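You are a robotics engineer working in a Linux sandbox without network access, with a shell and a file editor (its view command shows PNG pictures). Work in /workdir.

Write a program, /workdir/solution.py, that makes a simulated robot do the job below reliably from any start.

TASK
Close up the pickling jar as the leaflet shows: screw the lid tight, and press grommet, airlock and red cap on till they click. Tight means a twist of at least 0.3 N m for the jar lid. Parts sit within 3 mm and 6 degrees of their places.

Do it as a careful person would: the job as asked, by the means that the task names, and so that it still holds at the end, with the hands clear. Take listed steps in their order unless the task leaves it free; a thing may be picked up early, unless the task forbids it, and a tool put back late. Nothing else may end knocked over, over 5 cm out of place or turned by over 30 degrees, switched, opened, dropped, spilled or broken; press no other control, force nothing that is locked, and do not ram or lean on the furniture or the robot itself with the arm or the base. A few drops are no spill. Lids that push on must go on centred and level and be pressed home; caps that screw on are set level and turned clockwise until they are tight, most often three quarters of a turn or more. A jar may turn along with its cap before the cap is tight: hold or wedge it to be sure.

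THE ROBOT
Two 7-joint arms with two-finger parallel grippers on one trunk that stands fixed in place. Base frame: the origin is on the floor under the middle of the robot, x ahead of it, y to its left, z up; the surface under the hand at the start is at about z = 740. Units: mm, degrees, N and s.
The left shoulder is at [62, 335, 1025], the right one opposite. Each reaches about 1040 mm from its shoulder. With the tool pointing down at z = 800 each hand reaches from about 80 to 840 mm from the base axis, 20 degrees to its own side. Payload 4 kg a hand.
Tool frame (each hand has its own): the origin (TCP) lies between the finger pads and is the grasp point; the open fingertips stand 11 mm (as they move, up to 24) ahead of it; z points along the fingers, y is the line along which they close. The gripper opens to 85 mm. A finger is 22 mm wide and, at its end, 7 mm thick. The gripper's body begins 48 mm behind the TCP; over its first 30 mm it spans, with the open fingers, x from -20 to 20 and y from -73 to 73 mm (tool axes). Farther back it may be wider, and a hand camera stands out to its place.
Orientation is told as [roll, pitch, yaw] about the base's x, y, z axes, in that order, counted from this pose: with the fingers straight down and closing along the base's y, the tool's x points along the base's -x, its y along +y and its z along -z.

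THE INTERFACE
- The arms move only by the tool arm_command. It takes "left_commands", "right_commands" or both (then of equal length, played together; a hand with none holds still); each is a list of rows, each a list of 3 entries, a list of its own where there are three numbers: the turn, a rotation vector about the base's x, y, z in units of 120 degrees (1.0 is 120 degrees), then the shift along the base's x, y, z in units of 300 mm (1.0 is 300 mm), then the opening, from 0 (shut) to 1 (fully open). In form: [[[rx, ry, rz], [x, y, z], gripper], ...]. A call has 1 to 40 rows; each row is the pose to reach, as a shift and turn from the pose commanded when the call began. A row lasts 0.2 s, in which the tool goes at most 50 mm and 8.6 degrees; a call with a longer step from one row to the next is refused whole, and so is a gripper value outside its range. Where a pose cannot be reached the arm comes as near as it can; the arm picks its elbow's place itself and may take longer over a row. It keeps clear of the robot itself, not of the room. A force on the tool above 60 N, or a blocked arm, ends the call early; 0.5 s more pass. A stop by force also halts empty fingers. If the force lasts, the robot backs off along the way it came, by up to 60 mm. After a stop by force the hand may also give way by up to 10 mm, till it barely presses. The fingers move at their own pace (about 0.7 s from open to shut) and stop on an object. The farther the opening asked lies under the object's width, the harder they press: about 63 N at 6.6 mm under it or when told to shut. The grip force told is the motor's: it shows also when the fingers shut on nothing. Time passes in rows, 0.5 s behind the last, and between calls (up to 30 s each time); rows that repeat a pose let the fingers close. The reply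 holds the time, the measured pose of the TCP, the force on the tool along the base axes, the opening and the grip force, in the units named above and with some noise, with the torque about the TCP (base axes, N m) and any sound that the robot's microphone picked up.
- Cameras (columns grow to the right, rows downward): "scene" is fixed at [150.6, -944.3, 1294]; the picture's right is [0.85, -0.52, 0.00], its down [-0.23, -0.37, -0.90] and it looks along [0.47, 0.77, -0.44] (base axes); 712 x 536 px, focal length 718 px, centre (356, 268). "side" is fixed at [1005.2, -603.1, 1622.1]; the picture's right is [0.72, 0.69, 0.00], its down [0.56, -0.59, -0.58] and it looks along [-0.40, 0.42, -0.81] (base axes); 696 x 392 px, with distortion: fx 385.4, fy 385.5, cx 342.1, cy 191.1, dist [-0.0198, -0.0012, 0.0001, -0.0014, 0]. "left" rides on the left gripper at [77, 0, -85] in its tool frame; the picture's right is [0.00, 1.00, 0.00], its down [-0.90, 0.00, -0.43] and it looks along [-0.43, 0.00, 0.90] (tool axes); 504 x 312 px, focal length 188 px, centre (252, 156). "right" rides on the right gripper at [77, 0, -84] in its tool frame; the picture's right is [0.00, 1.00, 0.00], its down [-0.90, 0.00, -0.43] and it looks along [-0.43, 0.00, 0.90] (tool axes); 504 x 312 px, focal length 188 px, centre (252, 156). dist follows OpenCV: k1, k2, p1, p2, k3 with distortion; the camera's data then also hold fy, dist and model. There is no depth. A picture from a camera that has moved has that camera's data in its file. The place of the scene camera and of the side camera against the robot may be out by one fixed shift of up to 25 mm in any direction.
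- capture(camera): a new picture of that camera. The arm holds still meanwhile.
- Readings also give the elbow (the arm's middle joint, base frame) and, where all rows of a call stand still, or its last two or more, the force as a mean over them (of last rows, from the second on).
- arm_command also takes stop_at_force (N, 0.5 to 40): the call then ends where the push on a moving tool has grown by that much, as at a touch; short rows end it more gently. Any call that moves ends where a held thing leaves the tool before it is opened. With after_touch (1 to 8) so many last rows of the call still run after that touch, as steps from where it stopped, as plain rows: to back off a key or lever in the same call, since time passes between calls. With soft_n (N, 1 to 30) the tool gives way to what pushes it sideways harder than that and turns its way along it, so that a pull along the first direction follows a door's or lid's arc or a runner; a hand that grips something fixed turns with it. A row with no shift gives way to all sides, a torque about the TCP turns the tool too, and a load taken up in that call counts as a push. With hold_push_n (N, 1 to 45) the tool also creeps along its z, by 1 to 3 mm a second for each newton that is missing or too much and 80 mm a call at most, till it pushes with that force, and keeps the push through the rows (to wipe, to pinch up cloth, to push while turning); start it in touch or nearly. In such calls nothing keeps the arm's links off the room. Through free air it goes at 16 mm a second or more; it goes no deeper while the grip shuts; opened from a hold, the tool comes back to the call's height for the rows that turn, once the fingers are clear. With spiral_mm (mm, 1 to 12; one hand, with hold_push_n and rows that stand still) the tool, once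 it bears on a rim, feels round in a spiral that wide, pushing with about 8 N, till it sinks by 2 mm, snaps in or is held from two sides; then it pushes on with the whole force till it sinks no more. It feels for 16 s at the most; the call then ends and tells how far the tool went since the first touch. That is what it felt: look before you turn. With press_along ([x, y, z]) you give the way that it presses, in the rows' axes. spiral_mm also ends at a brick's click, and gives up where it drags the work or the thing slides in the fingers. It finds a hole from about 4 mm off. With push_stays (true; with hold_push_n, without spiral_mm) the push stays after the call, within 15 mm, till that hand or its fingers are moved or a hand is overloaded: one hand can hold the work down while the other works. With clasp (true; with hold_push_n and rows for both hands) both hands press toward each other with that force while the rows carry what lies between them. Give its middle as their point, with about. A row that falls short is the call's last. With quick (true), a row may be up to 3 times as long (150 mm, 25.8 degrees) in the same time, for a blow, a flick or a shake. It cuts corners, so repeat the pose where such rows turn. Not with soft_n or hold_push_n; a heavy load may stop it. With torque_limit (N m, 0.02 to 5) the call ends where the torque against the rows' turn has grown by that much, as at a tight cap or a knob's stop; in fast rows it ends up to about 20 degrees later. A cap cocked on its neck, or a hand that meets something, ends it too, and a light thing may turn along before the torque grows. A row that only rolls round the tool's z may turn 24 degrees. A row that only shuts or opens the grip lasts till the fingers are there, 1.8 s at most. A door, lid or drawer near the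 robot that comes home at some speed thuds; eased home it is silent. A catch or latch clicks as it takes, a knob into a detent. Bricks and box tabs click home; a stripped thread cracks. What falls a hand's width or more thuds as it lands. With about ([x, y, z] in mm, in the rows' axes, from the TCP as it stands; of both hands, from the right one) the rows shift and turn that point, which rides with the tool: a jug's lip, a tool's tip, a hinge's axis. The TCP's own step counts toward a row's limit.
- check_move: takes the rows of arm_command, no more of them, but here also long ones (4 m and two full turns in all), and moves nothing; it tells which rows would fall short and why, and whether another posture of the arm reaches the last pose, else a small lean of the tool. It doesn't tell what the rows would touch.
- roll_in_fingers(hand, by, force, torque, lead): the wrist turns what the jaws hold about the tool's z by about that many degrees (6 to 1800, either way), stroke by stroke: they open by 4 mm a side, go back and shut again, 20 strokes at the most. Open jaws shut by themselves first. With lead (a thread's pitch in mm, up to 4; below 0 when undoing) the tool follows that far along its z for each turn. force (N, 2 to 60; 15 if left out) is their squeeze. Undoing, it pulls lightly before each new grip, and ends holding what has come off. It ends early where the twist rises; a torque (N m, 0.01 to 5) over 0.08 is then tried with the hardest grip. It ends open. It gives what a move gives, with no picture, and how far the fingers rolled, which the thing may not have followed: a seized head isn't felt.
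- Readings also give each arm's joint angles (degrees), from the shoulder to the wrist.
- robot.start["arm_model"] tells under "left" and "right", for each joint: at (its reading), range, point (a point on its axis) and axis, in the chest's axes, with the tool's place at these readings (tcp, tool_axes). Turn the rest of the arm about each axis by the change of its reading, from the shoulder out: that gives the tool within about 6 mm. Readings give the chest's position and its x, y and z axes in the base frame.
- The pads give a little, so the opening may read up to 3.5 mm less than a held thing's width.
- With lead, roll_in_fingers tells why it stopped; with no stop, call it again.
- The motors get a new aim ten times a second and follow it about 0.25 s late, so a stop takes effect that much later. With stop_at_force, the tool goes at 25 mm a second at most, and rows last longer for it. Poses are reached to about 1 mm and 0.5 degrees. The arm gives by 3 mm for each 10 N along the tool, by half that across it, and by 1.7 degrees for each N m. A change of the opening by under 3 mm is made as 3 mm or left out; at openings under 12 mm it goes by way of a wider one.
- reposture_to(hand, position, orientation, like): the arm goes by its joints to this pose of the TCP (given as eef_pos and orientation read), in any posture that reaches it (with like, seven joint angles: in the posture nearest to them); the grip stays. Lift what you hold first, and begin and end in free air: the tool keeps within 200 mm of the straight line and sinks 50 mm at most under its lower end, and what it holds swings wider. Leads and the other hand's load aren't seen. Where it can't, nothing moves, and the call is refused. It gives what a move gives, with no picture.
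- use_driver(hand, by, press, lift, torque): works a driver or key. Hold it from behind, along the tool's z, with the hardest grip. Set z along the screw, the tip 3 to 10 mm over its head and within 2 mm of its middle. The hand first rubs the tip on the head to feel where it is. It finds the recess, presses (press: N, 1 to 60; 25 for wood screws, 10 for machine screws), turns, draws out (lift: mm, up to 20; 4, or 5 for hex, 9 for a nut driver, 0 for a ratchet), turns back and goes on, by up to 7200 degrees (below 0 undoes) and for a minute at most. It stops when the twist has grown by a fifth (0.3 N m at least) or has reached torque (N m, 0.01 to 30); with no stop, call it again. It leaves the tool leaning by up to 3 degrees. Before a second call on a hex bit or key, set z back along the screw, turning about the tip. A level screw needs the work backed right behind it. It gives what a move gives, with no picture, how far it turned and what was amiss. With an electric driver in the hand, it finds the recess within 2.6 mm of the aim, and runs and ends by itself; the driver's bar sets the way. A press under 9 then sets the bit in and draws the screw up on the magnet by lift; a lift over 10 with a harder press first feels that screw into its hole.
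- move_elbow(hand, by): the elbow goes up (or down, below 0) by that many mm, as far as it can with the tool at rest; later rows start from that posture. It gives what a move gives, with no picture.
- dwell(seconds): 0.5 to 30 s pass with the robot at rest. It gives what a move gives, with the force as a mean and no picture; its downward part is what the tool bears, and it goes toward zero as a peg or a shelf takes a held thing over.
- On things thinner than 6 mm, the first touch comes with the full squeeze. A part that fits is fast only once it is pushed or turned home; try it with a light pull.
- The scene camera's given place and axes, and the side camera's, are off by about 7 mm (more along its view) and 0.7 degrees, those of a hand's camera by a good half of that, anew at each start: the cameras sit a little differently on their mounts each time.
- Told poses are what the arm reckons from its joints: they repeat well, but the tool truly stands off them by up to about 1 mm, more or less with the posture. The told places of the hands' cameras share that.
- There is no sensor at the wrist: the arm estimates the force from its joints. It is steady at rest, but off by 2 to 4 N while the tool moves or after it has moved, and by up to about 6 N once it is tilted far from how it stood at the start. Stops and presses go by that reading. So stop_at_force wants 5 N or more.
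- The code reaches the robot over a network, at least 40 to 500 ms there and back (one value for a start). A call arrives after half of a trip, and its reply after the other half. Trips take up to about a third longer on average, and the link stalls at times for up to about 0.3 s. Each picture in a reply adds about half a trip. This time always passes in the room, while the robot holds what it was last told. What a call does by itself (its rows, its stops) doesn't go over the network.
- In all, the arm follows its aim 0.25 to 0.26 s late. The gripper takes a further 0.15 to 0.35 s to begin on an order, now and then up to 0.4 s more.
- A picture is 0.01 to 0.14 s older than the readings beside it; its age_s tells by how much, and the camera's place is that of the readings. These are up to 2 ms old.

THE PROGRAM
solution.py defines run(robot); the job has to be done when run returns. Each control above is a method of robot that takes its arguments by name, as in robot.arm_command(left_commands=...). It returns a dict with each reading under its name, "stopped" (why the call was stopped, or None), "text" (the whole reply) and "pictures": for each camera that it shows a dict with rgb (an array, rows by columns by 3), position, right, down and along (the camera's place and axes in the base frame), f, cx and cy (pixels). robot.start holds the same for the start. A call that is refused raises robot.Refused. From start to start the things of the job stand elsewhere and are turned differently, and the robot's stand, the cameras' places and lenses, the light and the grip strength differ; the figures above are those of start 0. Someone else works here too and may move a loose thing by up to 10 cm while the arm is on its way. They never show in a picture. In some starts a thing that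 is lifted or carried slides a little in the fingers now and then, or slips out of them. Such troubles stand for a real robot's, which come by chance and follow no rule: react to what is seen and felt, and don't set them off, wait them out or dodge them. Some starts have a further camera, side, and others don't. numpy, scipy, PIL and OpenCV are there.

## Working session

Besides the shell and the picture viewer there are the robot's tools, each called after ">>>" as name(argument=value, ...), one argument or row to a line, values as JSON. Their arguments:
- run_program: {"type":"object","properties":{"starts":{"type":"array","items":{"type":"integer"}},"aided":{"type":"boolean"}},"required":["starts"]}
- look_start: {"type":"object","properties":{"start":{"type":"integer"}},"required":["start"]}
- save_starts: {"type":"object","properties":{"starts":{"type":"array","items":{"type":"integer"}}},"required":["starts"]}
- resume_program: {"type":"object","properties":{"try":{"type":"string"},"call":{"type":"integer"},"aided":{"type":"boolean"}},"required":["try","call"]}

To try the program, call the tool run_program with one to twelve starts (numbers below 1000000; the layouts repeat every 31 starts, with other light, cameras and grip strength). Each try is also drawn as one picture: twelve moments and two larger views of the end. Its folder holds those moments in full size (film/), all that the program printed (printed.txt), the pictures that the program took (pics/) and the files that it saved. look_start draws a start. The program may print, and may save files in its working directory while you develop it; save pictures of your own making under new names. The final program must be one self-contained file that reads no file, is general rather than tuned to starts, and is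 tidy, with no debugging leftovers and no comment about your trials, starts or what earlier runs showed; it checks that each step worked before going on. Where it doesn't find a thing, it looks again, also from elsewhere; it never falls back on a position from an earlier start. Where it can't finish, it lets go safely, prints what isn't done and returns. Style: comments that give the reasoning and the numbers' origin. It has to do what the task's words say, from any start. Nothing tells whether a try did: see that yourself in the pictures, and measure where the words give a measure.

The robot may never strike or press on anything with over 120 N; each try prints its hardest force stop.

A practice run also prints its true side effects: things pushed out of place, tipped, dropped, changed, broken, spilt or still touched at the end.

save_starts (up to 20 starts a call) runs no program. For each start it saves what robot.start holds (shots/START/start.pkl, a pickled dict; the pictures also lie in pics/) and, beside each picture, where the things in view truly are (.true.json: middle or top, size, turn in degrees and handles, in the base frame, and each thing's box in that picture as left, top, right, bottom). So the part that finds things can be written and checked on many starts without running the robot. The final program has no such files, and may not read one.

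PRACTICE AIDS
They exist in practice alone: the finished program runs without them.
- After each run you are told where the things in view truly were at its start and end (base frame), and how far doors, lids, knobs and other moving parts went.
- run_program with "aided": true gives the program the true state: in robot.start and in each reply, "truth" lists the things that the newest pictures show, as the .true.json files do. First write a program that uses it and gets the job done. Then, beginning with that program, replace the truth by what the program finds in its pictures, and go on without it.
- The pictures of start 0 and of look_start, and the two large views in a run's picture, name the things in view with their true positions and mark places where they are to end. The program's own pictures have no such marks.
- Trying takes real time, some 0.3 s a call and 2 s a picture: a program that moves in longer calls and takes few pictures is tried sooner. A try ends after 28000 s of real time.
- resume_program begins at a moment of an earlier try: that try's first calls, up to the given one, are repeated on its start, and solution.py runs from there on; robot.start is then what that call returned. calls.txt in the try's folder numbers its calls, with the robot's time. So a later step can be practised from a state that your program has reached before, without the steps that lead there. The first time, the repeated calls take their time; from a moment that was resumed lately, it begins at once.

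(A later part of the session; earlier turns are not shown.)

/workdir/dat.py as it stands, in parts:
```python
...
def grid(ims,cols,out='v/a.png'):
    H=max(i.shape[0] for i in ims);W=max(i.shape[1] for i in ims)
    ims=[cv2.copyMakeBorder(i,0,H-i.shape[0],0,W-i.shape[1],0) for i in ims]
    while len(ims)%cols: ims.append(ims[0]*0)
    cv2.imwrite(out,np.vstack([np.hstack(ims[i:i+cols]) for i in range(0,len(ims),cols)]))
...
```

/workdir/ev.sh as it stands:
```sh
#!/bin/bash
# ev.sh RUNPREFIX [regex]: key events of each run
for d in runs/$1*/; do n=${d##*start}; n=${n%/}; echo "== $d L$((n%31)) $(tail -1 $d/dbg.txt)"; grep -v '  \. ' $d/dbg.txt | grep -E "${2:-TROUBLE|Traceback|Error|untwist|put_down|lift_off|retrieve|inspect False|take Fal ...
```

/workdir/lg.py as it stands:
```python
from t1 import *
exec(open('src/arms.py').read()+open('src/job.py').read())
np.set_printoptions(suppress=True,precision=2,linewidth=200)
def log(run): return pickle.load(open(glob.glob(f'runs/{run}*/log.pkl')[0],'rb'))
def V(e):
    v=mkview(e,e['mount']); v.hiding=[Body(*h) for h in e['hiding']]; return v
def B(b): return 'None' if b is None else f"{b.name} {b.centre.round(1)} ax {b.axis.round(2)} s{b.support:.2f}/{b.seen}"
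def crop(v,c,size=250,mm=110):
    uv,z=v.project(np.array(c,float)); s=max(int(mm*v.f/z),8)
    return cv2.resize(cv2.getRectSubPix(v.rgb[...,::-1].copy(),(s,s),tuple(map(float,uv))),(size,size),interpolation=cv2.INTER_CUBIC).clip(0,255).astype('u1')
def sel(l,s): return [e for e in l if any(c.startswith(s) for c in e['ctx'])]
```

>>> run_program(
  starts=[166,173,176,178,185,164,175,181],
  aided=true,
)

```text
start 166: the program ran to its end; ended at 539 s after 288 calls; force stops 0; side effects: none; picture: runs/014_start166/film.png
truly, at the start (base frame, mm): glass weight middle [672.0, 49.0, 756.0], turned 120.0 degrees; jar gasket middle [583.0, 219.0, 753.0], turned -106.0 degrees; float cup middle [642.0, -211.0, 756.0], turned 154.0 degrees; jar lid middle [752.0, 193.0, 765.0], turned -95.0 degrees; grommet middle [698.0, -399.0, 756.0], turned 11.0 degrees; airlock middle [606.0, -576.0, 757.0], turned -92.0 degrees; airlock cap middle [718.0, -290.0, 751.0], turned 67.0 degrees; spout middle [576.0, -625.0, 801.0], turned -90.0 degrees; airlock board middle [650.0, -375.0, 757.0], turned -118.0 degrees; carbon cartridge middle [685.0, -595.0, 785.0], turned -90.0 degrees; pickling jar middle [700.0, -100.0, 797.0], turned -90.0 degrees
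truly, at the end (base frame, mm): glass weight middle [700.0, -100.0, 843.0], turned 103.0 degrees; jar gasket middle [700.0, -100.0, 854.0], turned -123.0 degrees; float cup middle [699.0, -100.0, 914.0], turned 170.0 degrees; jar lid middle [700.0, -100.0, 860.0], turned -80.0 degrees; grommet middle [700.0, -100.0, 877.0], turned 29.0 degrees; airlock middle [700.0, -100.0, 901.0], turned 160.0 degrees; airlock cap middle [700.0, -100.0, 938.0], turned 63.0 degrees; airlock board middle [650.0, -376.0, 757.0], turned -118.0 degrees; spout middle [576.0, -625.0, 801.0], turned -90.0 degrees; carbon cartridge middle [685.0, -595.0, 785.0], turned -90.0 degrees; lid board middle [668.0, 172.0, 744.0], turned -91.0 degrees; inlet elbow middle [589.0, -685.0, 766.0], turned -90.0 degrees; mineral cartridge middle [695.0, -665.0, 785.0], turned -90.0 degrees; fittings board middle [595.0, -710.0, 751.0], turned -90.0 degrees; pickling jar middle [700.0, -100.0, 797.0], turned -94.0 degrees; drain stopper middle [595.0, -740.0, 762.0], turned -90.0 degrees
glass weight: it moved while the hand was on its way
The jar is closed up.

start 173: the program ran to its end; ended at 244 s after 134 calls; force stops 0; side effects: none; picture: runs/014_start173/film.png
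truly, at the start (base frame, mm): glass weight middle [559.0, -128.0, 751.0], turned -14.0 degrees; jar gasket middle [630.0, 18.0, 750.0], turned -8.0 degrees; float cup middle [733.0, -460.0, 756.0], turned -27.0 degrees; jar lid middle [557.0, 270.0, 762.0], turned -90.0 degrees; grommet middle [632.0, -221.0, 756.0], turned 164.0 degrees; airlock middle [812.0, -344.0, 757.0], turned 6.0 degrees; airlock cap middle [785.0, -198.0, 746.0], turned -103.0 degrees; spout middle [576.0, -625.0, 801.0], turned -90.0 degrees; airlock board middle [607.0, -320.0, 757.0], turned -90.0 degrees; carbon cartridge middle [685.0, -595.0, 785.0], turned -90.0 degrees; lid board middle [635.0, 140.0, 744.0], turned -92.0 degrees; inlet elbow middle [589.0, -685.0, 766.0], turned -90.0 degrees; mineral cartridge middle [695.0, -665.0, 785.0], turned -90.0 degrees; pickling jar middle [700.0, -100.0, 797.0], turned -90.0 degrees
truly, at the end (base frame, mm): glass weight middle [701.0, -100.0, 843.0], turned 11.0 degrees; jar gasket middle [708.0, -101.0, 857.0], turned 24.0 degrees; float cup middle [733.0, -460.0, 756.0], turned -27.0 degrees; jar lid middle [557.0, 270.0, 762.0], turned -90.0 degrees; grommet middle [632.0, -221.0, 756.0], turned 164.0 degrees; airlock middle [812.0, -344.0, 757.0], turned 6.0 degrees; airlock cap middle [785.0, -198.0, 746.0], turned -103.0 degrees; airlock board middle [607.0, -320.0, 757.0], turned -90.0 degrees; spout middle [576.0, -625.0, 801.0], turned -90.0 degrees; carbon cartridge middle [685.0, -595.0, 785.0], turned -90.0 degrees; lid board middle [635.0, 140.0, 744.0], turned -92.0 degrees; inlet elbow middle [589.0, -685.0, 766.0], turned -90.0 degrees; mineral cartridge middle [695.0, -665.0, 785.0], turned -90.0 degrees; fittings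 board middle [595.0, -710.0, 751.0], turned -90.0 degrees; pickling jar middle [701.0, -100.0, 797.0], turned -90.0 degrees; drain stopper middle [595.0, -740.0, 762.0], turned -90.0 degrees
gasket: it sits askew
gasket: it sticks
gasket: it sticks
gasket: it sticks
gasket: it sticks
gasket: it slipped out of the fingers
Not done: gasket, lid, grommet, airlock, float cup, red cap

start 176: the program ran to its end; ended at 575 s after 273 calls; force stops 0; side effects: none; picture: runs/014_start176/film.png
truly, at the start (base frame, mm): glass weight middle [575.0, -200.0, 751.0], turned -176.0 degrees; jar gasket middle [665.0, 268.0, 753.0], turned -12.0 degrees; float cup middle [730.0, -11.0, 750.0], turned 124.0 degrees; jar lid middle [600.0, 30.0, 761.0], turned 110.0 degrees; grommet middle [726.0, -209.0, 748.0], turned -42.0 degrees; airlock middle [523.0, -307.0, 757.0], turned 158.0 degrees; airlock cap middle [636.0, -470.0, 753.0], turned -125.0 degrees; spout middle [576.0, -625.0, 801.0], turned -90.0 degrees; carbon cartridge middle [685.0, -595.0, 785.0], turned -90.0 degrees; inlet elbow middle [589.0, -685.0, 766.0], turned -90.0 degrees; airlock board middle [699.0, -377.0, 757.0], turned -93.0 degrees; mineral cartridge middle [695.0, -665.0, 785.0], turned -90.0 degrees; fittings board middle [595.0, -710.0, 751.0], turned -90.0 degrees; drain stopper middle [595.0, -740.0, 762.0], turned -90.0 degrees; sediment cartridge middle [685.0, -735.0, 785.0], turned -90.0 degrees; pickling jar middle [700.0, -100.0, 797.0], turned -90.0 degrees
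truly, at the end (base frame, mm): glass weight middle [699.0, -101.0, 843.0], turned -167.0 degrees; jar gasket middle [700.0, -100.0, 854.0], turned -51.0 degrees; jar lid middle [700.0, -100.0, 860.0], turned 98.0 degrees; grommet middle [668.0, 268.0, 756.0], turned -7.0 degrees; airlock middle [523.0, -307.0, 757.0], turned 158.0 degrees; airlock cap middle [636.0, -470.0, 753.0], turned -125.0 degrees; spout middle [576.0, -625.0, 801.0], turned -90.0 degrees; airlock board middle [699.0, -377.0, 757.0], turned -93.0 degrees; carbon cartridge middle [685.0, -595.0, 785.0], turned -90.0 degrees; inlet elbow middle [589.0, -685.0, 766.0], turned -90.0 degrees; lid board middle [693.0, 166.0, 744.0], turned -86.0 degrees; mineral cartridge middle [695.0, -665.0, 785.0], turned -90.0 degrees; fittings board middle [595.0, -710.0, 751.0], turned -90.0 degrees; pickling jar middle [700.0, -100.0, 797.0], turned -94.0 degrees; drain stopper middle [595.0, -740.0, 762.0], turned -90.0 degrees
grommet: a move of the left hand ended early (stopped in row 29 (left hand): the arm was blocked; the commanded pose is now the measured one)
grommet: it moved while the hand was on its way
grommet: it moved while the hand was on its way
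grommet: it moved while the hand was on its way
grommet: it moved while the hand was on its way
grommet: it moved while the hand was on its way
Not done: grommet, airlock, float cup, red cap

start 178: the program ran to its end; ended at 832 s after 498 calls; force stops 1, the hardest at 60 N; side effects: none; picture: runs/014_start178/film.png
truly, at the start (base frame, mm): glass weight middle [626.0, 193.0, 751.0], turned 14.0 degrees; jar gasket middle [795.0, -100.0, 745.0], turned -123.0 degrees; float cup middle [601.0, -184.0, 756.0], turned -147.0 degrees; jar lid middle [592.0, -33.0, 764.0], turned -76.0 degrees; grommet middle [639.0, -548.0, 748.0], turned 138.0 degrees; airlock middle [547.0, -301.0, 757.0], turned -168.0 degrees; airlock cap middle [746.0, -576.0, 746.0], turned 39.0 degrees; spout middle [576.0, -725.0, 801.0], turned -90.0 degrees; airlock board middle [684.0, -414.0, 757.0], turned -94.0 degrees; carbon cartridge middle [685.0, -695.0, 785.0], turned -90.0 degrees; inlet elbow middle [589.0, -785.0, 766.0], turned -90.0 degrees; mineral cartridge middle [695.0, -765.0, 785.0], turned -90.0 degrees; pickling jar middle [700.0, -200.0, 797.0], turned -90.0 degrees; fittings board middle [595.0, -810.0, 751.0], turned -90.0 degrees
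truly, at the end (base frame, mm): glass weight middle [699.0, -199.0, 843.0], turned -7.0 degrees; jar gasket middle [700.0, -201.0, 854.0], turned -95.0 degrees; float cup middle [699.0, -200.0, 914.0], turned -148.0 degrees; jar lid middle [700.0, -200.0, 860.0], turned -27.0 degrees; grommet middle [700.0, -200.0, 877.0], turned -168.0 degrees; airlock middle [700.0, -200.0, 901.0], turned -151.0 degrees; airlock cap middle [700.0, -200.0, 938.0], turned 142.0 degrees; airlock board middle [685.0, -409.0, 757.0], turned -95.0 degrees; pickling jar middle [700.0, -200.0, 797.0], turned -93.0 degrees; spout middle [576.0, -725.0, 801.0], turned -90.0 degrees; carbon cartridge middle [685.0, -695.0, 785.0], turned -90.0 degrees
gasket: it slipped out of the fingers
lid: a move of the right hand ended early (stopped in row 5 (right hand): the held thing left the tool; the commanded pose is now the measured one)
grommet: a move of the left hand ended early (stopped in row 30 (left hand): the arm was blocked; the commanded pose is now the measured one)
grommet: it sits askew
grommet: it does not go in
grommet: a move of the left hand ended early (stopped in row 31 (left hand): the force on the tool passed its limit at 60 N (the readings are from after the stop); the commanded pose is now the measured one)
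The jar is closed up.

start 185: the program ran to its end; ended at 857 s after 396 calls; force stops 0; side effects: none; picture: runs/014_start185/film.png
truly, at the start (base frame, mm): glass weight middle [586.0, -197.0, 751.0], turned -20.0 degrees; jar gasket middle [666.0, 107.0, 753.0], turned 165.0 degrees; float cup middle [536.0, -339.0, 750.0], turned -98.0 degrees; jar lid middle [573.0, -109.0, 757.0], turned -166.0 degrees; grommet middle [547.0, -317.0, 750.0], turned 48.0 degrees; airlock middle [753.0, -244.0, 757.0], turned -93.0 degrees; airlock cap middle [612.0, -413.0, 754.0], turned 142.0 degrees; spout middle [576.0, -675.0, 801.0], turned -90.0 degrees; pickling jar middle [700.0, -150.0, 797.0], turned -90.0 degrees; airlock board middle [635.0, -401.0, 757.0], turned -97.0 degrees; lid board middle [676.0, 56.0, 744.0], turned -90.0 degrees; carbon cartridge middle [685.0, -645.0, 785.0], turned -90.0 degrees; inlet elbow middle [589.0, -735.0, 766.0], turned -90.0 degrees; mineral cartridge middle [695.0, -715.0, 785.0], turned -90.0 degrees; fittings board middle [595.0, -760.0, 751.0], turned -90.0 degrees; drain stopper middle [595.0, -790.0, 762.0], turned -90.0 degrees
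truly, at the end (base frame, mm): glass weight middle [701.0, -149.0, 843.0], turned -10.0 degrees; jar gasket middle [701.0, -150.0, 854.0], turned 159.0 degrees; float cup middle [700.0, -150.0, 914.0], turned -2.0 degrees; jar lid middle [700.0, -150.0, 860.0], turned -180.0 degrees; grommet middle [700.0, -150.0, 877.0], turned 130.0 degrees; airlock middle [700.0, -150.0, 901.0], turned -135.0 degrees; airlock cap middle [700.0, -150.0, 938.0], turned -176.0 degrees; airlock board middle [638.0, -401.0, 757.0], turned -99.0 degrees; spout middle [576.0, -675.0, 801.0], turned -90.0 degrees; pickling jar middle [700.0, -150.0, 797.0], turned -94.0 degrees; carbon cartridge middle [685.0, -645.0, 785.0], turned -90.0 degrees; inlet elbow middle [589.0, -735.0, 766.0], turned -90.0 degrees
grommet: no grip on it can be reached
airlock: it no longer shows between the fingers
airlock: it no longer shows between the fingers
airlock: it no longer shows between the fingers
The jar is closed up.

start 164: the program ran to its end; ended at 607 s after 316 calls; force stops 0; side effects: none; picture: runs/014_start164/film.png
truly, at the start (base frame, mm): glass weight middle [762.0, 186.0, 759.0], turned 147.0 degrees; jar gasket middle [642.0, 180.0, 753.0], turned -104.0 degrees; float cup middle [594.0, -106.0, 756.0], turned -144.0 degrees; jar lid middle [568.0, -24.0, 761.0], turned 164.0 degrees; grommet middle [607.0, -152.0, 748.0], turned 143.0 degrees; airlock middle [511.0, -532.0, 757.0], turned 2.0 degrees; airlock cap middle [561.0, -220.0, 746.0], turned 152.0 degrees; pickling jar middle [700.0, -150.0, 797.0], turned -90.0 degrees; airlock board middle [669.0, -430.0, 757.0], turned -100.0 degrees; lid board middle [674.0, 97.0, 744.0],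 turned -86.0 degrees
truly, at the end (base frame, mm): glass weight middle [700.0, -149.0, 843.0], turned 94.0 degrees; jar gasket middle [701.0, -150.0, 854.0], turned -124.0 degrees; float cup middle [698.0, -150.0, 914.0], turned -144.0 degrees; jar lid middle [700.0, -150.0, 860.0], turned 151.0 degrees; grommet middle [700.0, -150.0, 877.0], turned 91.0 degrees; airlock middle [700.0, -150.0, 901.0], turned 25.0 degrees; airlock cap middle [700.0, -150.0, 938.0], turned 165.0 degrees; airlock board middle [669.0, -430.0, 757.0], turned -100.0 degrees; spout middle [576.0, -675.0, 801.0], turned -90.0 degrees; pickling jar middle [700.0, -150.0, 797.0], turned -93.0 degrees; carbon cartridge middle [685.0, -645.0, 785.0], turned -90.0 degrees; inlet elbow middle [589.0, -735.0, 766.0], turned -90.0 degrees; lid board middle [674.0, 97.0, 744.0], turned -86.0 degrees
glass weight: a move of the left hand ended early (stopped in row 31 (left hand): the arm was blocked; the commanded pose is now the measured one)
The jar is closed up.

start 175: the program ran to its end; ended at 529 s after 289 calls; force stops 0; side effects: none; picture: runs/014_start175/film.png
truly, at the start (base frame, mm): glass weight middle [739.0, 209.0, 759.0], turned 178.0 degrees; jar gasket middle [575.0, 42.0, 750.0], turned 60.0 degrees; float cup middle [739.0, -437.0, 750.0], turned -117.0 degrees; jar lid middle [729.0, 30.0, 762.0], turned -102.0 degrees; grommet middle [570.0, -92.0, 748.0], turned 47.0 degrees; airlock middle [508.0, -242.0, 756.0], turned 98.0 degrees; airlock cap middle [712.0, -246.0, 754.0], turned 79.0 degrees; airlock board middle [635.0, -320.0, 757.0], turned -94.0 degrees; lid board middle [662.0, 152.0, 744.0], turned -104.0 degrees; pickling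 jar middle [700.0, -100.0, 797.0], turned -90.0 degrees; pickling jar leaflet middle [910.0, 117.0, 873.0], turned -90.0 degrees
truly, at the end (base frame, mm): glass weight middle [700.0, -101.0, 843.0], turned 155.0 degrees; jar gasket middle [700.0, -101.0, 854.0], turned 62.0 degrees; float cup middle [701.0, -98.0, 914.0], turned -148.0 degrees; jar lid middle [700.0, -100.0, 860.0], turned -116.0 degrees; grommet middle [700.0, -100.0, 877.0], turned 26.0 degrees; airlock middle [700.0, -100.0, 901.0], turned -171.0 degrees; airlock cap middle [700.0, -100.0, 938.0], turned 90.0 degrees; airlock board middle [637.0, -319.0, 757.0], turned -95.0 degrees; spout middle [576.0, -625.0, 801.0], turned -90.0 degrees; carbon cartridge middle [685.0, -595.0, 785.0], turned -90.0 degrees; inlet elbow middle [589.0, -685.0, 766.0], turned -90.0 degrees; lid board middle [662.0, 152.0, 744.0], turned -104.0 degrees; mineral cartridge middle [695.0, -665.0, 785.0], turned -90.0 degrees; fittings board middle [595.0, -710.0, 751.0], turned -90.0 degrees; pickling jar middle [700.0, -100.0, 797.0], turned -94.0 degrees; drain stopper middle [595.0, -740.0, 762.0], turned -90.0 degrees
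The jar is closed up.

start 181: the program ran to its end; ended at 741 s after 498 calls; force stops 0; side effects: none; picture: runs/014_start181/film.png
truly, at the start (base frame, mm): glass weight middle [760.0, 17.0, 759.0], turned 179.0 degrees; jar gasket middle [551.0, 6.0, 749.0], turned -70.0 degrees; float cup middle [573.0, -102.0, 756.0], turned 98.0 degrees; jar lid middle [725.0, 149.0, 765.0], turned 4.0 degrees; grommet middle [690.0, -357.0, 756.0], turned -125.0 degrees; airlock middle [752.0, -193.0, 757.0], turned -151.0 degrees; airlock cap middle [663.0, -450.0, 754.0], turned -11.0 degrees; spout middle [576.0, -625.0, 801.0], turned -90.0 degrees; airlock board middle [680.0, -364.0, 757.0], turned -101.0 degrees; carbon cartridge middle [685.0, -595.0, 785.0], turned -90.0 degrees; inlet elbow middle [589.0, -685.0, 766.0], turned -90.0 degrees; mineral cartridge middle [695.0, -665.0, 785.0], turned -90.0 degrees
truly, at the end (base frame, mm): glass weight middle [700.0, -100.0, 843.0], turned 129.0 degrees; jar gasket middle [700.0, -99.0, 854.0], turned -95.0 degrees; float cup middle [700.0, -101.0, 914.0], turned 96.0 degrees; jar lid middle [700.0, -100.0, 860.0], turned -26.0 degrees; grommet middle [700.0, -100.0, 877.0], turned -97.0 degrees; airlock middle [700.0, -100.0, 901.0], turned -117.0 degrees; airlock cap middle [700.0, -100.0, 938.0], turned 33.0 degrees; spout middle [576.0, -625.0, 801.0], turned -90.0 degrees; airlock board middle [680.0, -364.0, 757.0], turned -101.0 degrees; carbon cartridge middle [685.0, -595.0, 785.0], turned -90.0 degrees; inlet elbow middle [589.0, -685.0, 766.0], turned -90.0 degrees; mineral cartridge middle [695.0, -665.0, 785.0], turned -90.0 degrees; lid board middle [673.0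, 119.0, 744.0], turned -93.0 degrees; fittings board middle [595.0, -710.0, 751.0], turned -90.0 degrees; pickling jar middle [700.0, -100.0, 797.0], turned -94.0 degrees; drain stopper middle [595.0, -740.0, 762.0], turned -90.0 degrees
glass weight: it does not go in
glass weight: it does not go in
airlock: it no longer shows between the fingers
The jar is closed up.
```

```bash
cd /workdir; ./ev.sh 014 '' 170; for d in runs/014*; do echo $d $(grep HEARD $d/dbg.txt | sed -E 's/.*HEARD ([a-z, ]+) F \[[^,]*,[^,]*,([^]]*)\]/\1:\2/' | tr '\n' ' ') $(grep ' tight' $d/dbg.txt | cut -d' ' -f3-); done
```

```text
== runs/014_start164/ L9 606s #316 cpu 19
71s #28 TROUBLE in hand_over a move of the left hand ended early (stopped in row 31 (left hand): the arm was blocked; the commanded pose is now the measured one) 
71s #28 -- put_down left
327s #169 -- untwist right
== runs/014_start166/ L11 539s #288 cpu 17
59s #25 TROUBLE in take it moved while the hand was on its way 
== runs/014_start173/ L18 244s #134 cpu 9
128s #67 inspect False gasket [702.7,-96.7,855.9] tilt 12.5 sup 0.73/124 ERR [-1.3,0.3,-1.1] ttilt 13 off [3.4,2.7,1.7]
128s #67 -- lift_off
143s #77 TROUBLE in lift_off it sticks 
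143s #77 -- retrieve
146s #80 inspect False gasket [705.9,-96.6,857.4] tilt 19.7 sup 0.61/174 ERR [-1.1,0.4,0.4] ttilt 21 off [6.6,2.8,3.2]
146s #80 -- lift_off
162s #90 TROUBLE in lift_off it sticks 
162s #90 -- retrieve
166s #93 inspect False gasket [705.5,-96.9,857.5] tilt 20.6 sup 0.64/172 ERR [-0.5,1.1,-0.5] ttilt 22 off [6.2,2.6,3.3]
166s #93 -- lift_off
186s #104 TROUBLE in lift_off it sticks 
186s #104 -- retrieve
190s #107 inspect False gasket [705.3,-96.2,857.9] tilt 22.3 sup 0.60/177 ERR [-0.7,0.8,-0.1] ttilt 24 off [6.0,3.2,3.7]
190s #107 -- lift_off
208s #117 TROUBLE in lift_off it sticks 
208s #117 -- retrieve
212s #120 inspect False gasket [706.5,-101.8,857.5] tilt 21.3 sup 0.64/166 ERR [-0.5,1.2,-0.5] ttilt 22 off [7.2,-2.4,3.3]
212s #120 -- lift_off
232s #130 TROUBLE in refit it slipped out of the fingers 
== runs/014_start175/ L20 529s #289 cpu 16
== runs/014_start176/ L21 574s #273 cpu 23
305s #155 TROUBLE in take a move of the left hand ended early (stopped in row 29 (left hand): the arm was blocked; the commanded pose is now the measured one) 
305s #155 -- put_down right
330s #162 -- untwist right
360s #178 TROUBLE in take it moved while the hand was on its way 
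360s #178 -- put_down left
408s #200 TROUBLE in take it moved while the hand was on its way 
408s #200 -- put_down left
456s #222 TROUBLE in take it moved while the hand was on its way 
456s #222 -- put_down left
504s #244 TROUBLE in take it moved while the hand was on its way 
504s #244 -- put_down left
552s #266 TROUBLE in take it moved while the hand was on its way 
552s #266 -- put_down left
== runs/014_start178/ L23 832s #498 cpu 31
118s #62 TROUBLE in set_in it slipped out of the fingers 
121s #64 -- retrieve
147s #79 TROUBLE in set_in a move of the right hand ended early (stopped in row 5 (right hand): the held thing left the tool; the commanded pose is now the measured one) 
150s #81 -- retrieve
330s #188 -- untwist right
359s #203 TROUBLE in take a move of the left hand ended early (stopped in row 30 (left hand): the arm was blocked; the commanded pose is now the measured one) 
359s #203 -- put_down right
418s #238 inspect False grommet [703.2,-199.7,878.4] tilt 4.5 sup 0.59/58 ERR [0.2,0.3,-7.6] ttilt 168 off [4.3,0.5,2.3]
418s #238 -- lift_off
486s #305 TROUBLE in set_in it does not go in 
486s #305 -- put_down right
532s #326 TROUBLE in take a move of the left hand ended early (stopped in row 31 (left hand): the force on the tool passed its limit at 60 N (the readings are from after 
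532s #326 -- put_down right
== runs/014_start181/ L26 741s #498 cpu 26
118s #92 TROUBLE in set_in it does not go in 
118s #92 -- put_down left
212s #180 TROUBLE in set_in it does not go in 
212s #180 -- put_down left
566s #396 TROUBLE in refit it no longer shows between the fingers 
566s #396 -- put_down right
== runs/014_start185/ L30 856s #396 cpu 22
334s #163 -- untwist right
358s #175 take False w 36.9 f 0.0 
382s #185 take False w 37.2 f 0.1 
382s #185 TROUBLE in choose no grip on it can be reached 
424s #204 take False w 36.9 f 0.0 
544s #252 TROUBLE in refit it no longer shows between the fingers 
544s #252 -- put_down right
582s #269 TROUBLE in refit it no longer shows between the fingers 
582s #269 -- put_down right
618s #286 TROUBLE in refit it no longer shows between the fingers 
618s #286 -- put_down right
runs/014_start164 snap:13.8 snap:25.9 snap:18.5 tight False idle -0.05 tight True idle -0.04
runs/014_start166 snap:18.2 snap:31.2 snap:24.6 tight True idle 0.15
runs/014_start173
runs/014_start175 snap:21.1 snap:25.7 snap:23.6 tight True idle 0.01
runs/014_start176 tight True idle 0.05
runs/014_start178 snap:18.3 snap:34.2 snap:15.4 tight False idle -0.01 tight True idle 0.01
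runs/014_start181 snap:26.4 snap:18.0 snap:13.9 tight False idle -0.15 tight True idle -0.16
runs/014_start185 snap:18.0 snap:26.5 snap:22.1 tight False idle -0.02 tight True idle 0.00
```

```bash
cd /workdir && cat > seg.sh <<'EOF'
#!/bin/bash
# seg.sh run t0 t1 [q]
awk -v a=$2 -v b=$3 '$1+0>=a && $1+0<=b' runs/$1*/dbg.txt | sed -E 's/ Tz [-0-9.]+//; s/#[0-9]+ +//' | ( [ -n "$4" ] && cat || sed 's/ q \[[^]]*\]//' ) | cut -c1-${W:-175}
EOF
chmod +x seg.sh; ./seg.sh 014_start164 41 80 q; echo; ./seg.sh 014_start176 265 306 q; ls runs/014_start176/film
```

```text
44s . l 12 [449.8,385.3,980.2] [0.0,25.0,-179.8] F [0.1,2.1,-0.2] w 85.2 0.1 q [-11,1,1,125,-10,30,20] 
44s found neck [699.0,-149.7,842.1] tilt 0.0 sup 0.00/0 ERR [-1.0,0.3,-0.9] ttilt 0
44s found weight [759.8,186.3,758.6] tilt 0.8 sup 0.73/69 ERR [-2.2,0.3,-0.4] ttilt 0
44s found gasket [640.1,180.8,752.7] tilt 1.7 sup 0.66/169 ERR [-1.9,0.8,-0.3] ttilt 0
44s found lid [566.0,-23.3,761.5] tilt 6.9 sup 0.59/208 ERR [-2.0,0.7,0.5] ttilt 8
44s found grommet [605.0,-151.0,747.6] tilt 12.1 sup 0.57/66 ERR [-2.0,1.0,-0.4] ttilt 0
44s found airlock [509.6,-533.6,755.5] tilt 90.5 sup 0.47/107 ERR [-1.4,-1.6,-1.5] ttilt 90
44s found cup [591.8,-105.5,756.8] tilt 1.9 sup 0.56/78 ERR [-2.2,0.5,0.8] ttilt 0
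44s found cap [559.7,-219.9,744.9] tilt 178.5 sup 0.64/92 ERR [-1.3,0.1,-1.1] ttilt 0
44s ===== weight
51s . l 16 [672.8,71.9,841.3] [-0.2,9.8,167.8] F [0.2,1.6,-0.5] w 85.2 0.1 q [22,52,-3,64,5,54,-14] 
54s . l 11 [657.6,302.7,819.6] [0.2,24.9,168.0] F [0.8,1.8,-1.0] w 85.2 0.1 q [-8,41,-11,100,7,15,7] 
54s located left 2 weight [761.1,187.3,746.5] tilt 179.1 sup 0.61/102 ERR [-0.9,1.3,-12.5] ttilt 0 
54s grasp left cost 6.7 slant 30 lean 30 twist 12 open 63 w 49
58s . l 9 [729.7,187.1,816.9] [0.0,30.1,-179.8] F [-0.9,3.3,-0.4] w 63.3 0.0 q [22,48,11,88,0,16,-17] 
59s . l 2 [736.1,186.8,808.4] [0.0,30.1,-179.8] F [0.1,2.7,-0.8] w 63.3 0.0 q [22,49,11,86,0,16,-17] 
62s . l 8 [754.6,187.1,773.1] [0.0,30.0,179.7] F [0.6,1.6,0.3] w 63.3 0.1 q [20,54,10,82,0,14,-16] 
64s . l 1 [755.2,186.5,773.3] [0.1,30.1,179.6] F [0.3,2.5,1.0] w 48.0 44.4 q [20,54,10,82,0,14,-16] 
64s take True w 48.0 f 44.4 [-8.3,-0.0,26.0]
64s -- hand_over
71s . l 32 [581.4,49.5,931.6] [178.5,61.4,-91.2] F [4.0,3.9,2.9] w 48.0 44.4 q [-33,125,-96,77,-3,54,116] {'stopped': 'stopped in row 31 (left hand): the arm was blocked; the 
71s TROUBLE in hand_over a move of the left hand ended early (stopped in row 31 (left hand): the arm was blocked; the commanded pose is now the measured one) 
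71s -- put_down left
78s . l 30 [754.6,187.5,815.3] [0.3,30.0,168.0] F [0.8,2.3,0.4] w 48.0 44.3 q [13,50,3,82,-10,18,9] 
80s . l 11 [755.6,188.2,774.4] [0.4,29.9,168.5] F [0.0,2.4,-0.4] w 48.0 44.5 q [12,54,2,83,-10,13,9] 

265s . r 3 [701.4,-101.5,887.2] [-0.1,-0.1,132.2] F [-1.9,0.0,2.5] w 36.3 37.6 q [10,65,-38,34,34,87,-78] 
265s tight True idle 0.05
266s . r 1 [701.4,-101.5,887.2] [-0.1,-0.1,132.2] F [-2.1,-0.2,2.3] w 52.5 0.1 q [10,65,-38,34,34,87,-78] 
268s . r 3 [701.1,-101.9,922.7] [-0.1,-0.1,132.2] F [-0.9,-1.5,0.9] w 52.5 0.0 q [12,64,-38,29,33,93,-77] 
268s inspect True lid [699.7,-99.7,859.1] tilt 1.1 sup 0.63/223 ERR [-0.3,0.3,-0.9] ttilt 0 off [-1.2,0.4,-6.2]
268s ===== grommet
274s . l 22 [449.9,384.5,980.5] [-0.1,25.1,180.0] F [2.4,0.0,1.8] w 85.1 0.1 q [-24,2,-12,124,-9,30,19] 
278s . r 15 [688.7,-348.2,831.1] [-0.2,9.7,-168.9] F [-0.6,-0.1,2.6] w 85.1 0.1 q [-26,59,-51,73,48,59,-17] 
282s . r 13 [641.4,-92.6,891.8] [0.1,10.0,-169.5] F [-2.6,-1.9,1.8] w 85.1 0.0 q [1,53,-50,70,46,66,-41] 
282s located right 2 grommet [725.6,-209.2,748.2] tilt 174.9 sup 0.70/47 ERR [-0.4,-0.2,0.2] ttilt 180 
282s grasp right cost 4.2 slant 10 lean 10 twist 4 open 30 w 16
286s . r 11 [715.1,-212.3,823.4] [-0.1,10.0,-165.0] F [-1.1,-1.4,0.5] w 29.6 0.1 q [-10,62,-49,64,49,62,-22] 
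288s . r 2 [717.0,-211.8,814.0] [-0.1,10.1,-165.0] F [0.0,-0.4,-0.2] w 29.6 0.0 q [-10,63,-48,64,49,61,-22] 
290s . r 9 [723.3,-209.8,774.3] [0.0,10.1,-165.0] F [-1.5,-0.8,2.6] w 29.6 0.1 q [-9,67,-47,64,51,58,-23] 
292s . r 1 [723.4,-209.8,774.5] [0.0,10.1,-165.0] F [-1.4,-0.4,3.0] w 13.3 5.1 q [-10,67,-47,64,51,58,-23] 
292s take True w 13.3 f 5.1 [-2.3,0.0,26.3]
292s -- hand_over
297s . r 19 [577.0,-296.9,939.0] [-89.8,0.2,170.0] F [-0.3,-0.9,-2.4] w 13.3 4.6 q [-64,102,-90,84,12,60,2] 
297s refit 1 grommet [579.4,-269.6,938.9] tilt 90.2 sup 0.69/16 ERR [-0.6,1.4,-0.1] ttilt 90 tool [-2.4,-0.0,27.3] 168.1
297s grasp left cost 4.8 slant 40 lean 130 twist -40 open 37 w 23
305s . l 33 [563.6,-136.8,910.4] [162.6,63.8,-106.7] F [-2.2,3.1,3.8] w 36.6 0.1 q [-9,102,-60,76,-68,59,156] {'stopped': 'stopped in row 29 (left hand): the arm was blocked; 
305s TROUBLE in take a move of the left hand ended early (stopped in row 29 (left hand): the arm was blocked; the commanded pose is now the measured one) 
305s -- put_down right
00_0s.png
01_30s.png
02_56s.png
03_83s.png
04_109s.png
05_142s.png
06_192s.png
07_238s.png
08_297s.png
09_374s.png
10_467s.png
11_575s.png
```

View /workdir/runs/014_start176/film.png

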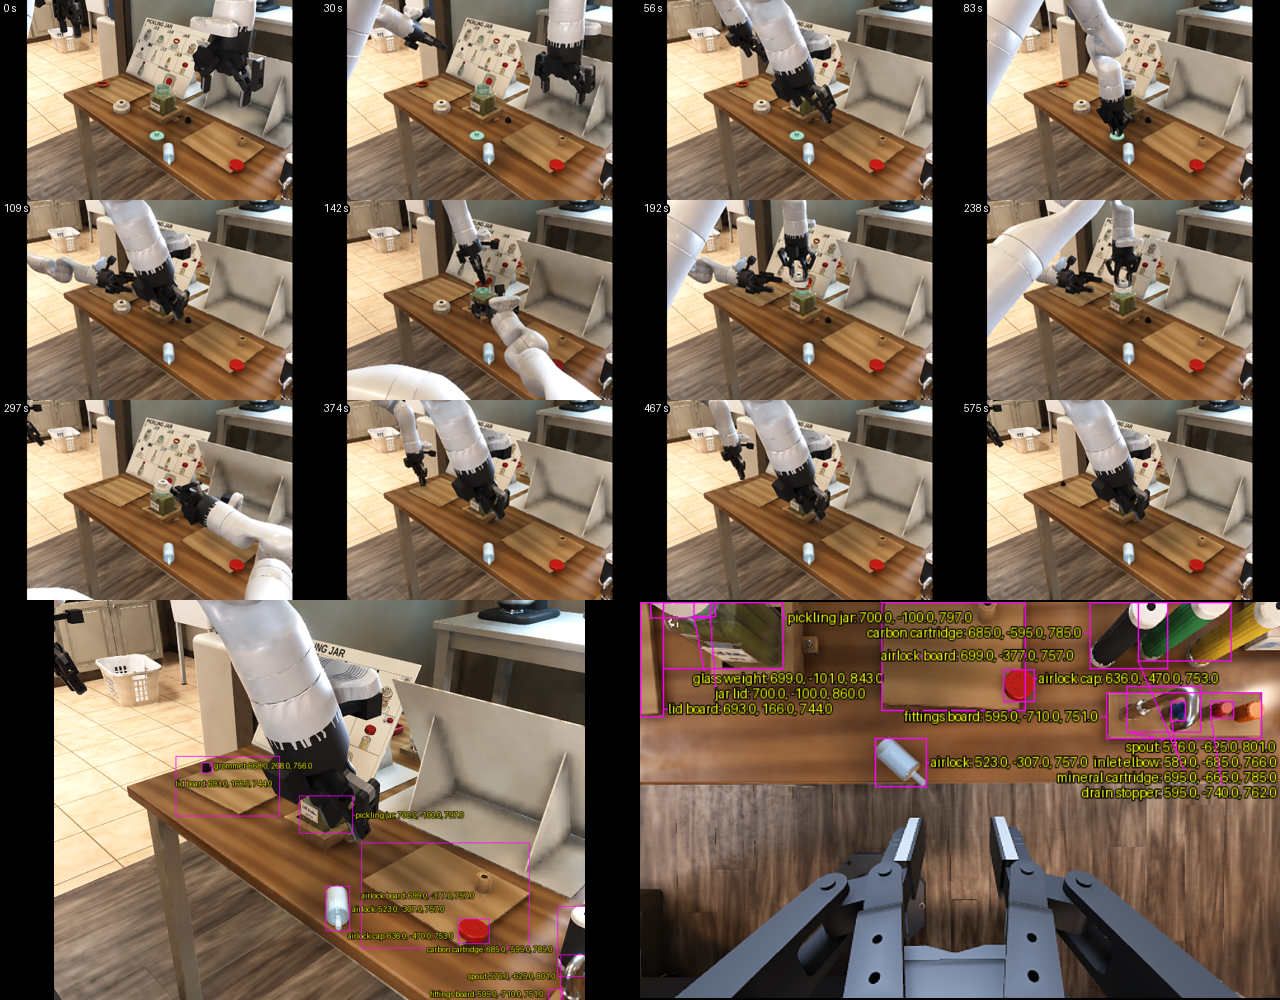

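```bash
cd /workdir && ./seg.sh 014_start176 340 362 q | grep -v '\. [lr] [1-3] '; ./seg.sh 014_start178 359 420 | grep -v '  \. \| \. [lr] '; python - <<'EOF'
from lg import *
l=log('014_start176'); es=sel(l,'hand_over')[:3]
l2=log('014_start178'); es+=sel(l2,'hand_over')[:1]+[e for e in sel(l2,'set_in grommet')][:2]
ims=[]
for e in es:
    v=V(e); im=v.rgb[...,::-1].astype('u1').copy(); c,_=cv2.findContours(v.hand,cv2.RETR_LIST,cv2.CHAIN_APPROX_NONE); cv2.drawContours(im,c,-1,(0,255,255),1); cv2.putText(im,e['tag']+e['cam'],(3,14),0,.5,(0,255,0)); ims.append(im)
grid(ims,3)
EOF
```

```text
342s . l 9 [595.9,41.2,824.1] [7.5,6.9,165.9] F [0.5,-0.2,1.0] w 30.3 0.0 q [19,48,-12,78,4,46,-14] 
346s . l 9 [598.6,33.2,774.5] [6.3,7.5,165.8] F [1.4,0.6,2.3] w 30.3 0.1 q [21,52,-10,79,5,41,-16] 
347s take True w 13.7 f 3.4 [-2.2,0.0,26.4]
347s -- hand_over
354s . l 26 [580.3,-243.9,936.1] [-179.9,80.3,-89.8] F [-2.4,2.7,3.1] w 13.7 3.4 q [0,116,-108,70,21,26,96] 
354s refit 1 grommet [580.4,-273.5,937.2] tilt 89.5 sup 0.69/17 ERR [-0.6,-3.5,-1.8] ttilt 88 tool [-3.9,-0.0,29.3] 170.8
354s grasp right cost 3.7 slant 10 lean 89 twist -14 open 37 w 23
360s . r 18 [569.5,-349.1,937.6] [-89.2,0.2,170.1] F [-1.3,0.9,-0.4] w 36.6 0.2 q [-52,71,-32,80,-48,85,47] 
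360s TROUBLE in take it moved while the hand was on its way 
360s -- put_down left
359s TROUBLE in take a move of the left hand ended early (stopped in row 30 (left hand): the arm was blocked; the commanded pose is now the measured one) 
359s -- put_down right
388s located right 2 grommet [589.1,-31.9,747.7] tilt 6.4 sup 0.46/56 ERR [0.1,1.1,-5.3] ttilt 146 
388s grasp right cost 4.0 slant 10 lean 15 twist 0 open 37 w 23
396s take True w 19.2 f 1.8 [-2.3,-0.0,26.4]
400s refit 1 grommet [661.4,-220.7,918.1] tilt 0.5 sup 0.46/22 ERR [2.4,1.3,-0.9] ttilt 146 tool [0.2,-0.0,22.8] 9.6
407s line_up lid rim [699.3,-200.3,854.5] true [700.0, -200.0, 860.0] side [0.1,0.2,0.3] sup 0.49 0.52
407s refit 2 grommet [698.0,-200.8,891.5] tilt 2.7 sup 0.43/37 ERR [1.0,0.2,-3.5] ttilt 147 tool [-2.3,-0.0,25.3] 12.3
409s line_up lid rim [699.2,-200.6,854.2] true [700.0, -200.0, 860.0] side [-0.2,-0.0,0.3] sup 0.46 0.52
409s refit 2 grommet [698.2,-201.1,894.8] tilt 0.9 sup 0.47/37 ERR [1.2,-0.1,-4.2] ttilt 144 tool [-2.3,-0.0,25.3] 13.0
415s set_in grommet gap 5.8 F [0.3,1.6,9.0]
418s line_up lid rim [698.9,-200.3,854.6] true [700.0, -200.0, 860.0] side [-0.1,0.2,0.4] sup 0.52 0.42
418s inspect False grommet [703.2,-199.7,878.4] tilt 4.5 sup 0.59/58 ERR [0.2,0.3,-7.6] ttilt 168 off [4.3,0.5,2.3]
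418s -- lift_off
418s grasp right cost 4.7 slant 10 lean 12 twist -57 open 37 w 23
```

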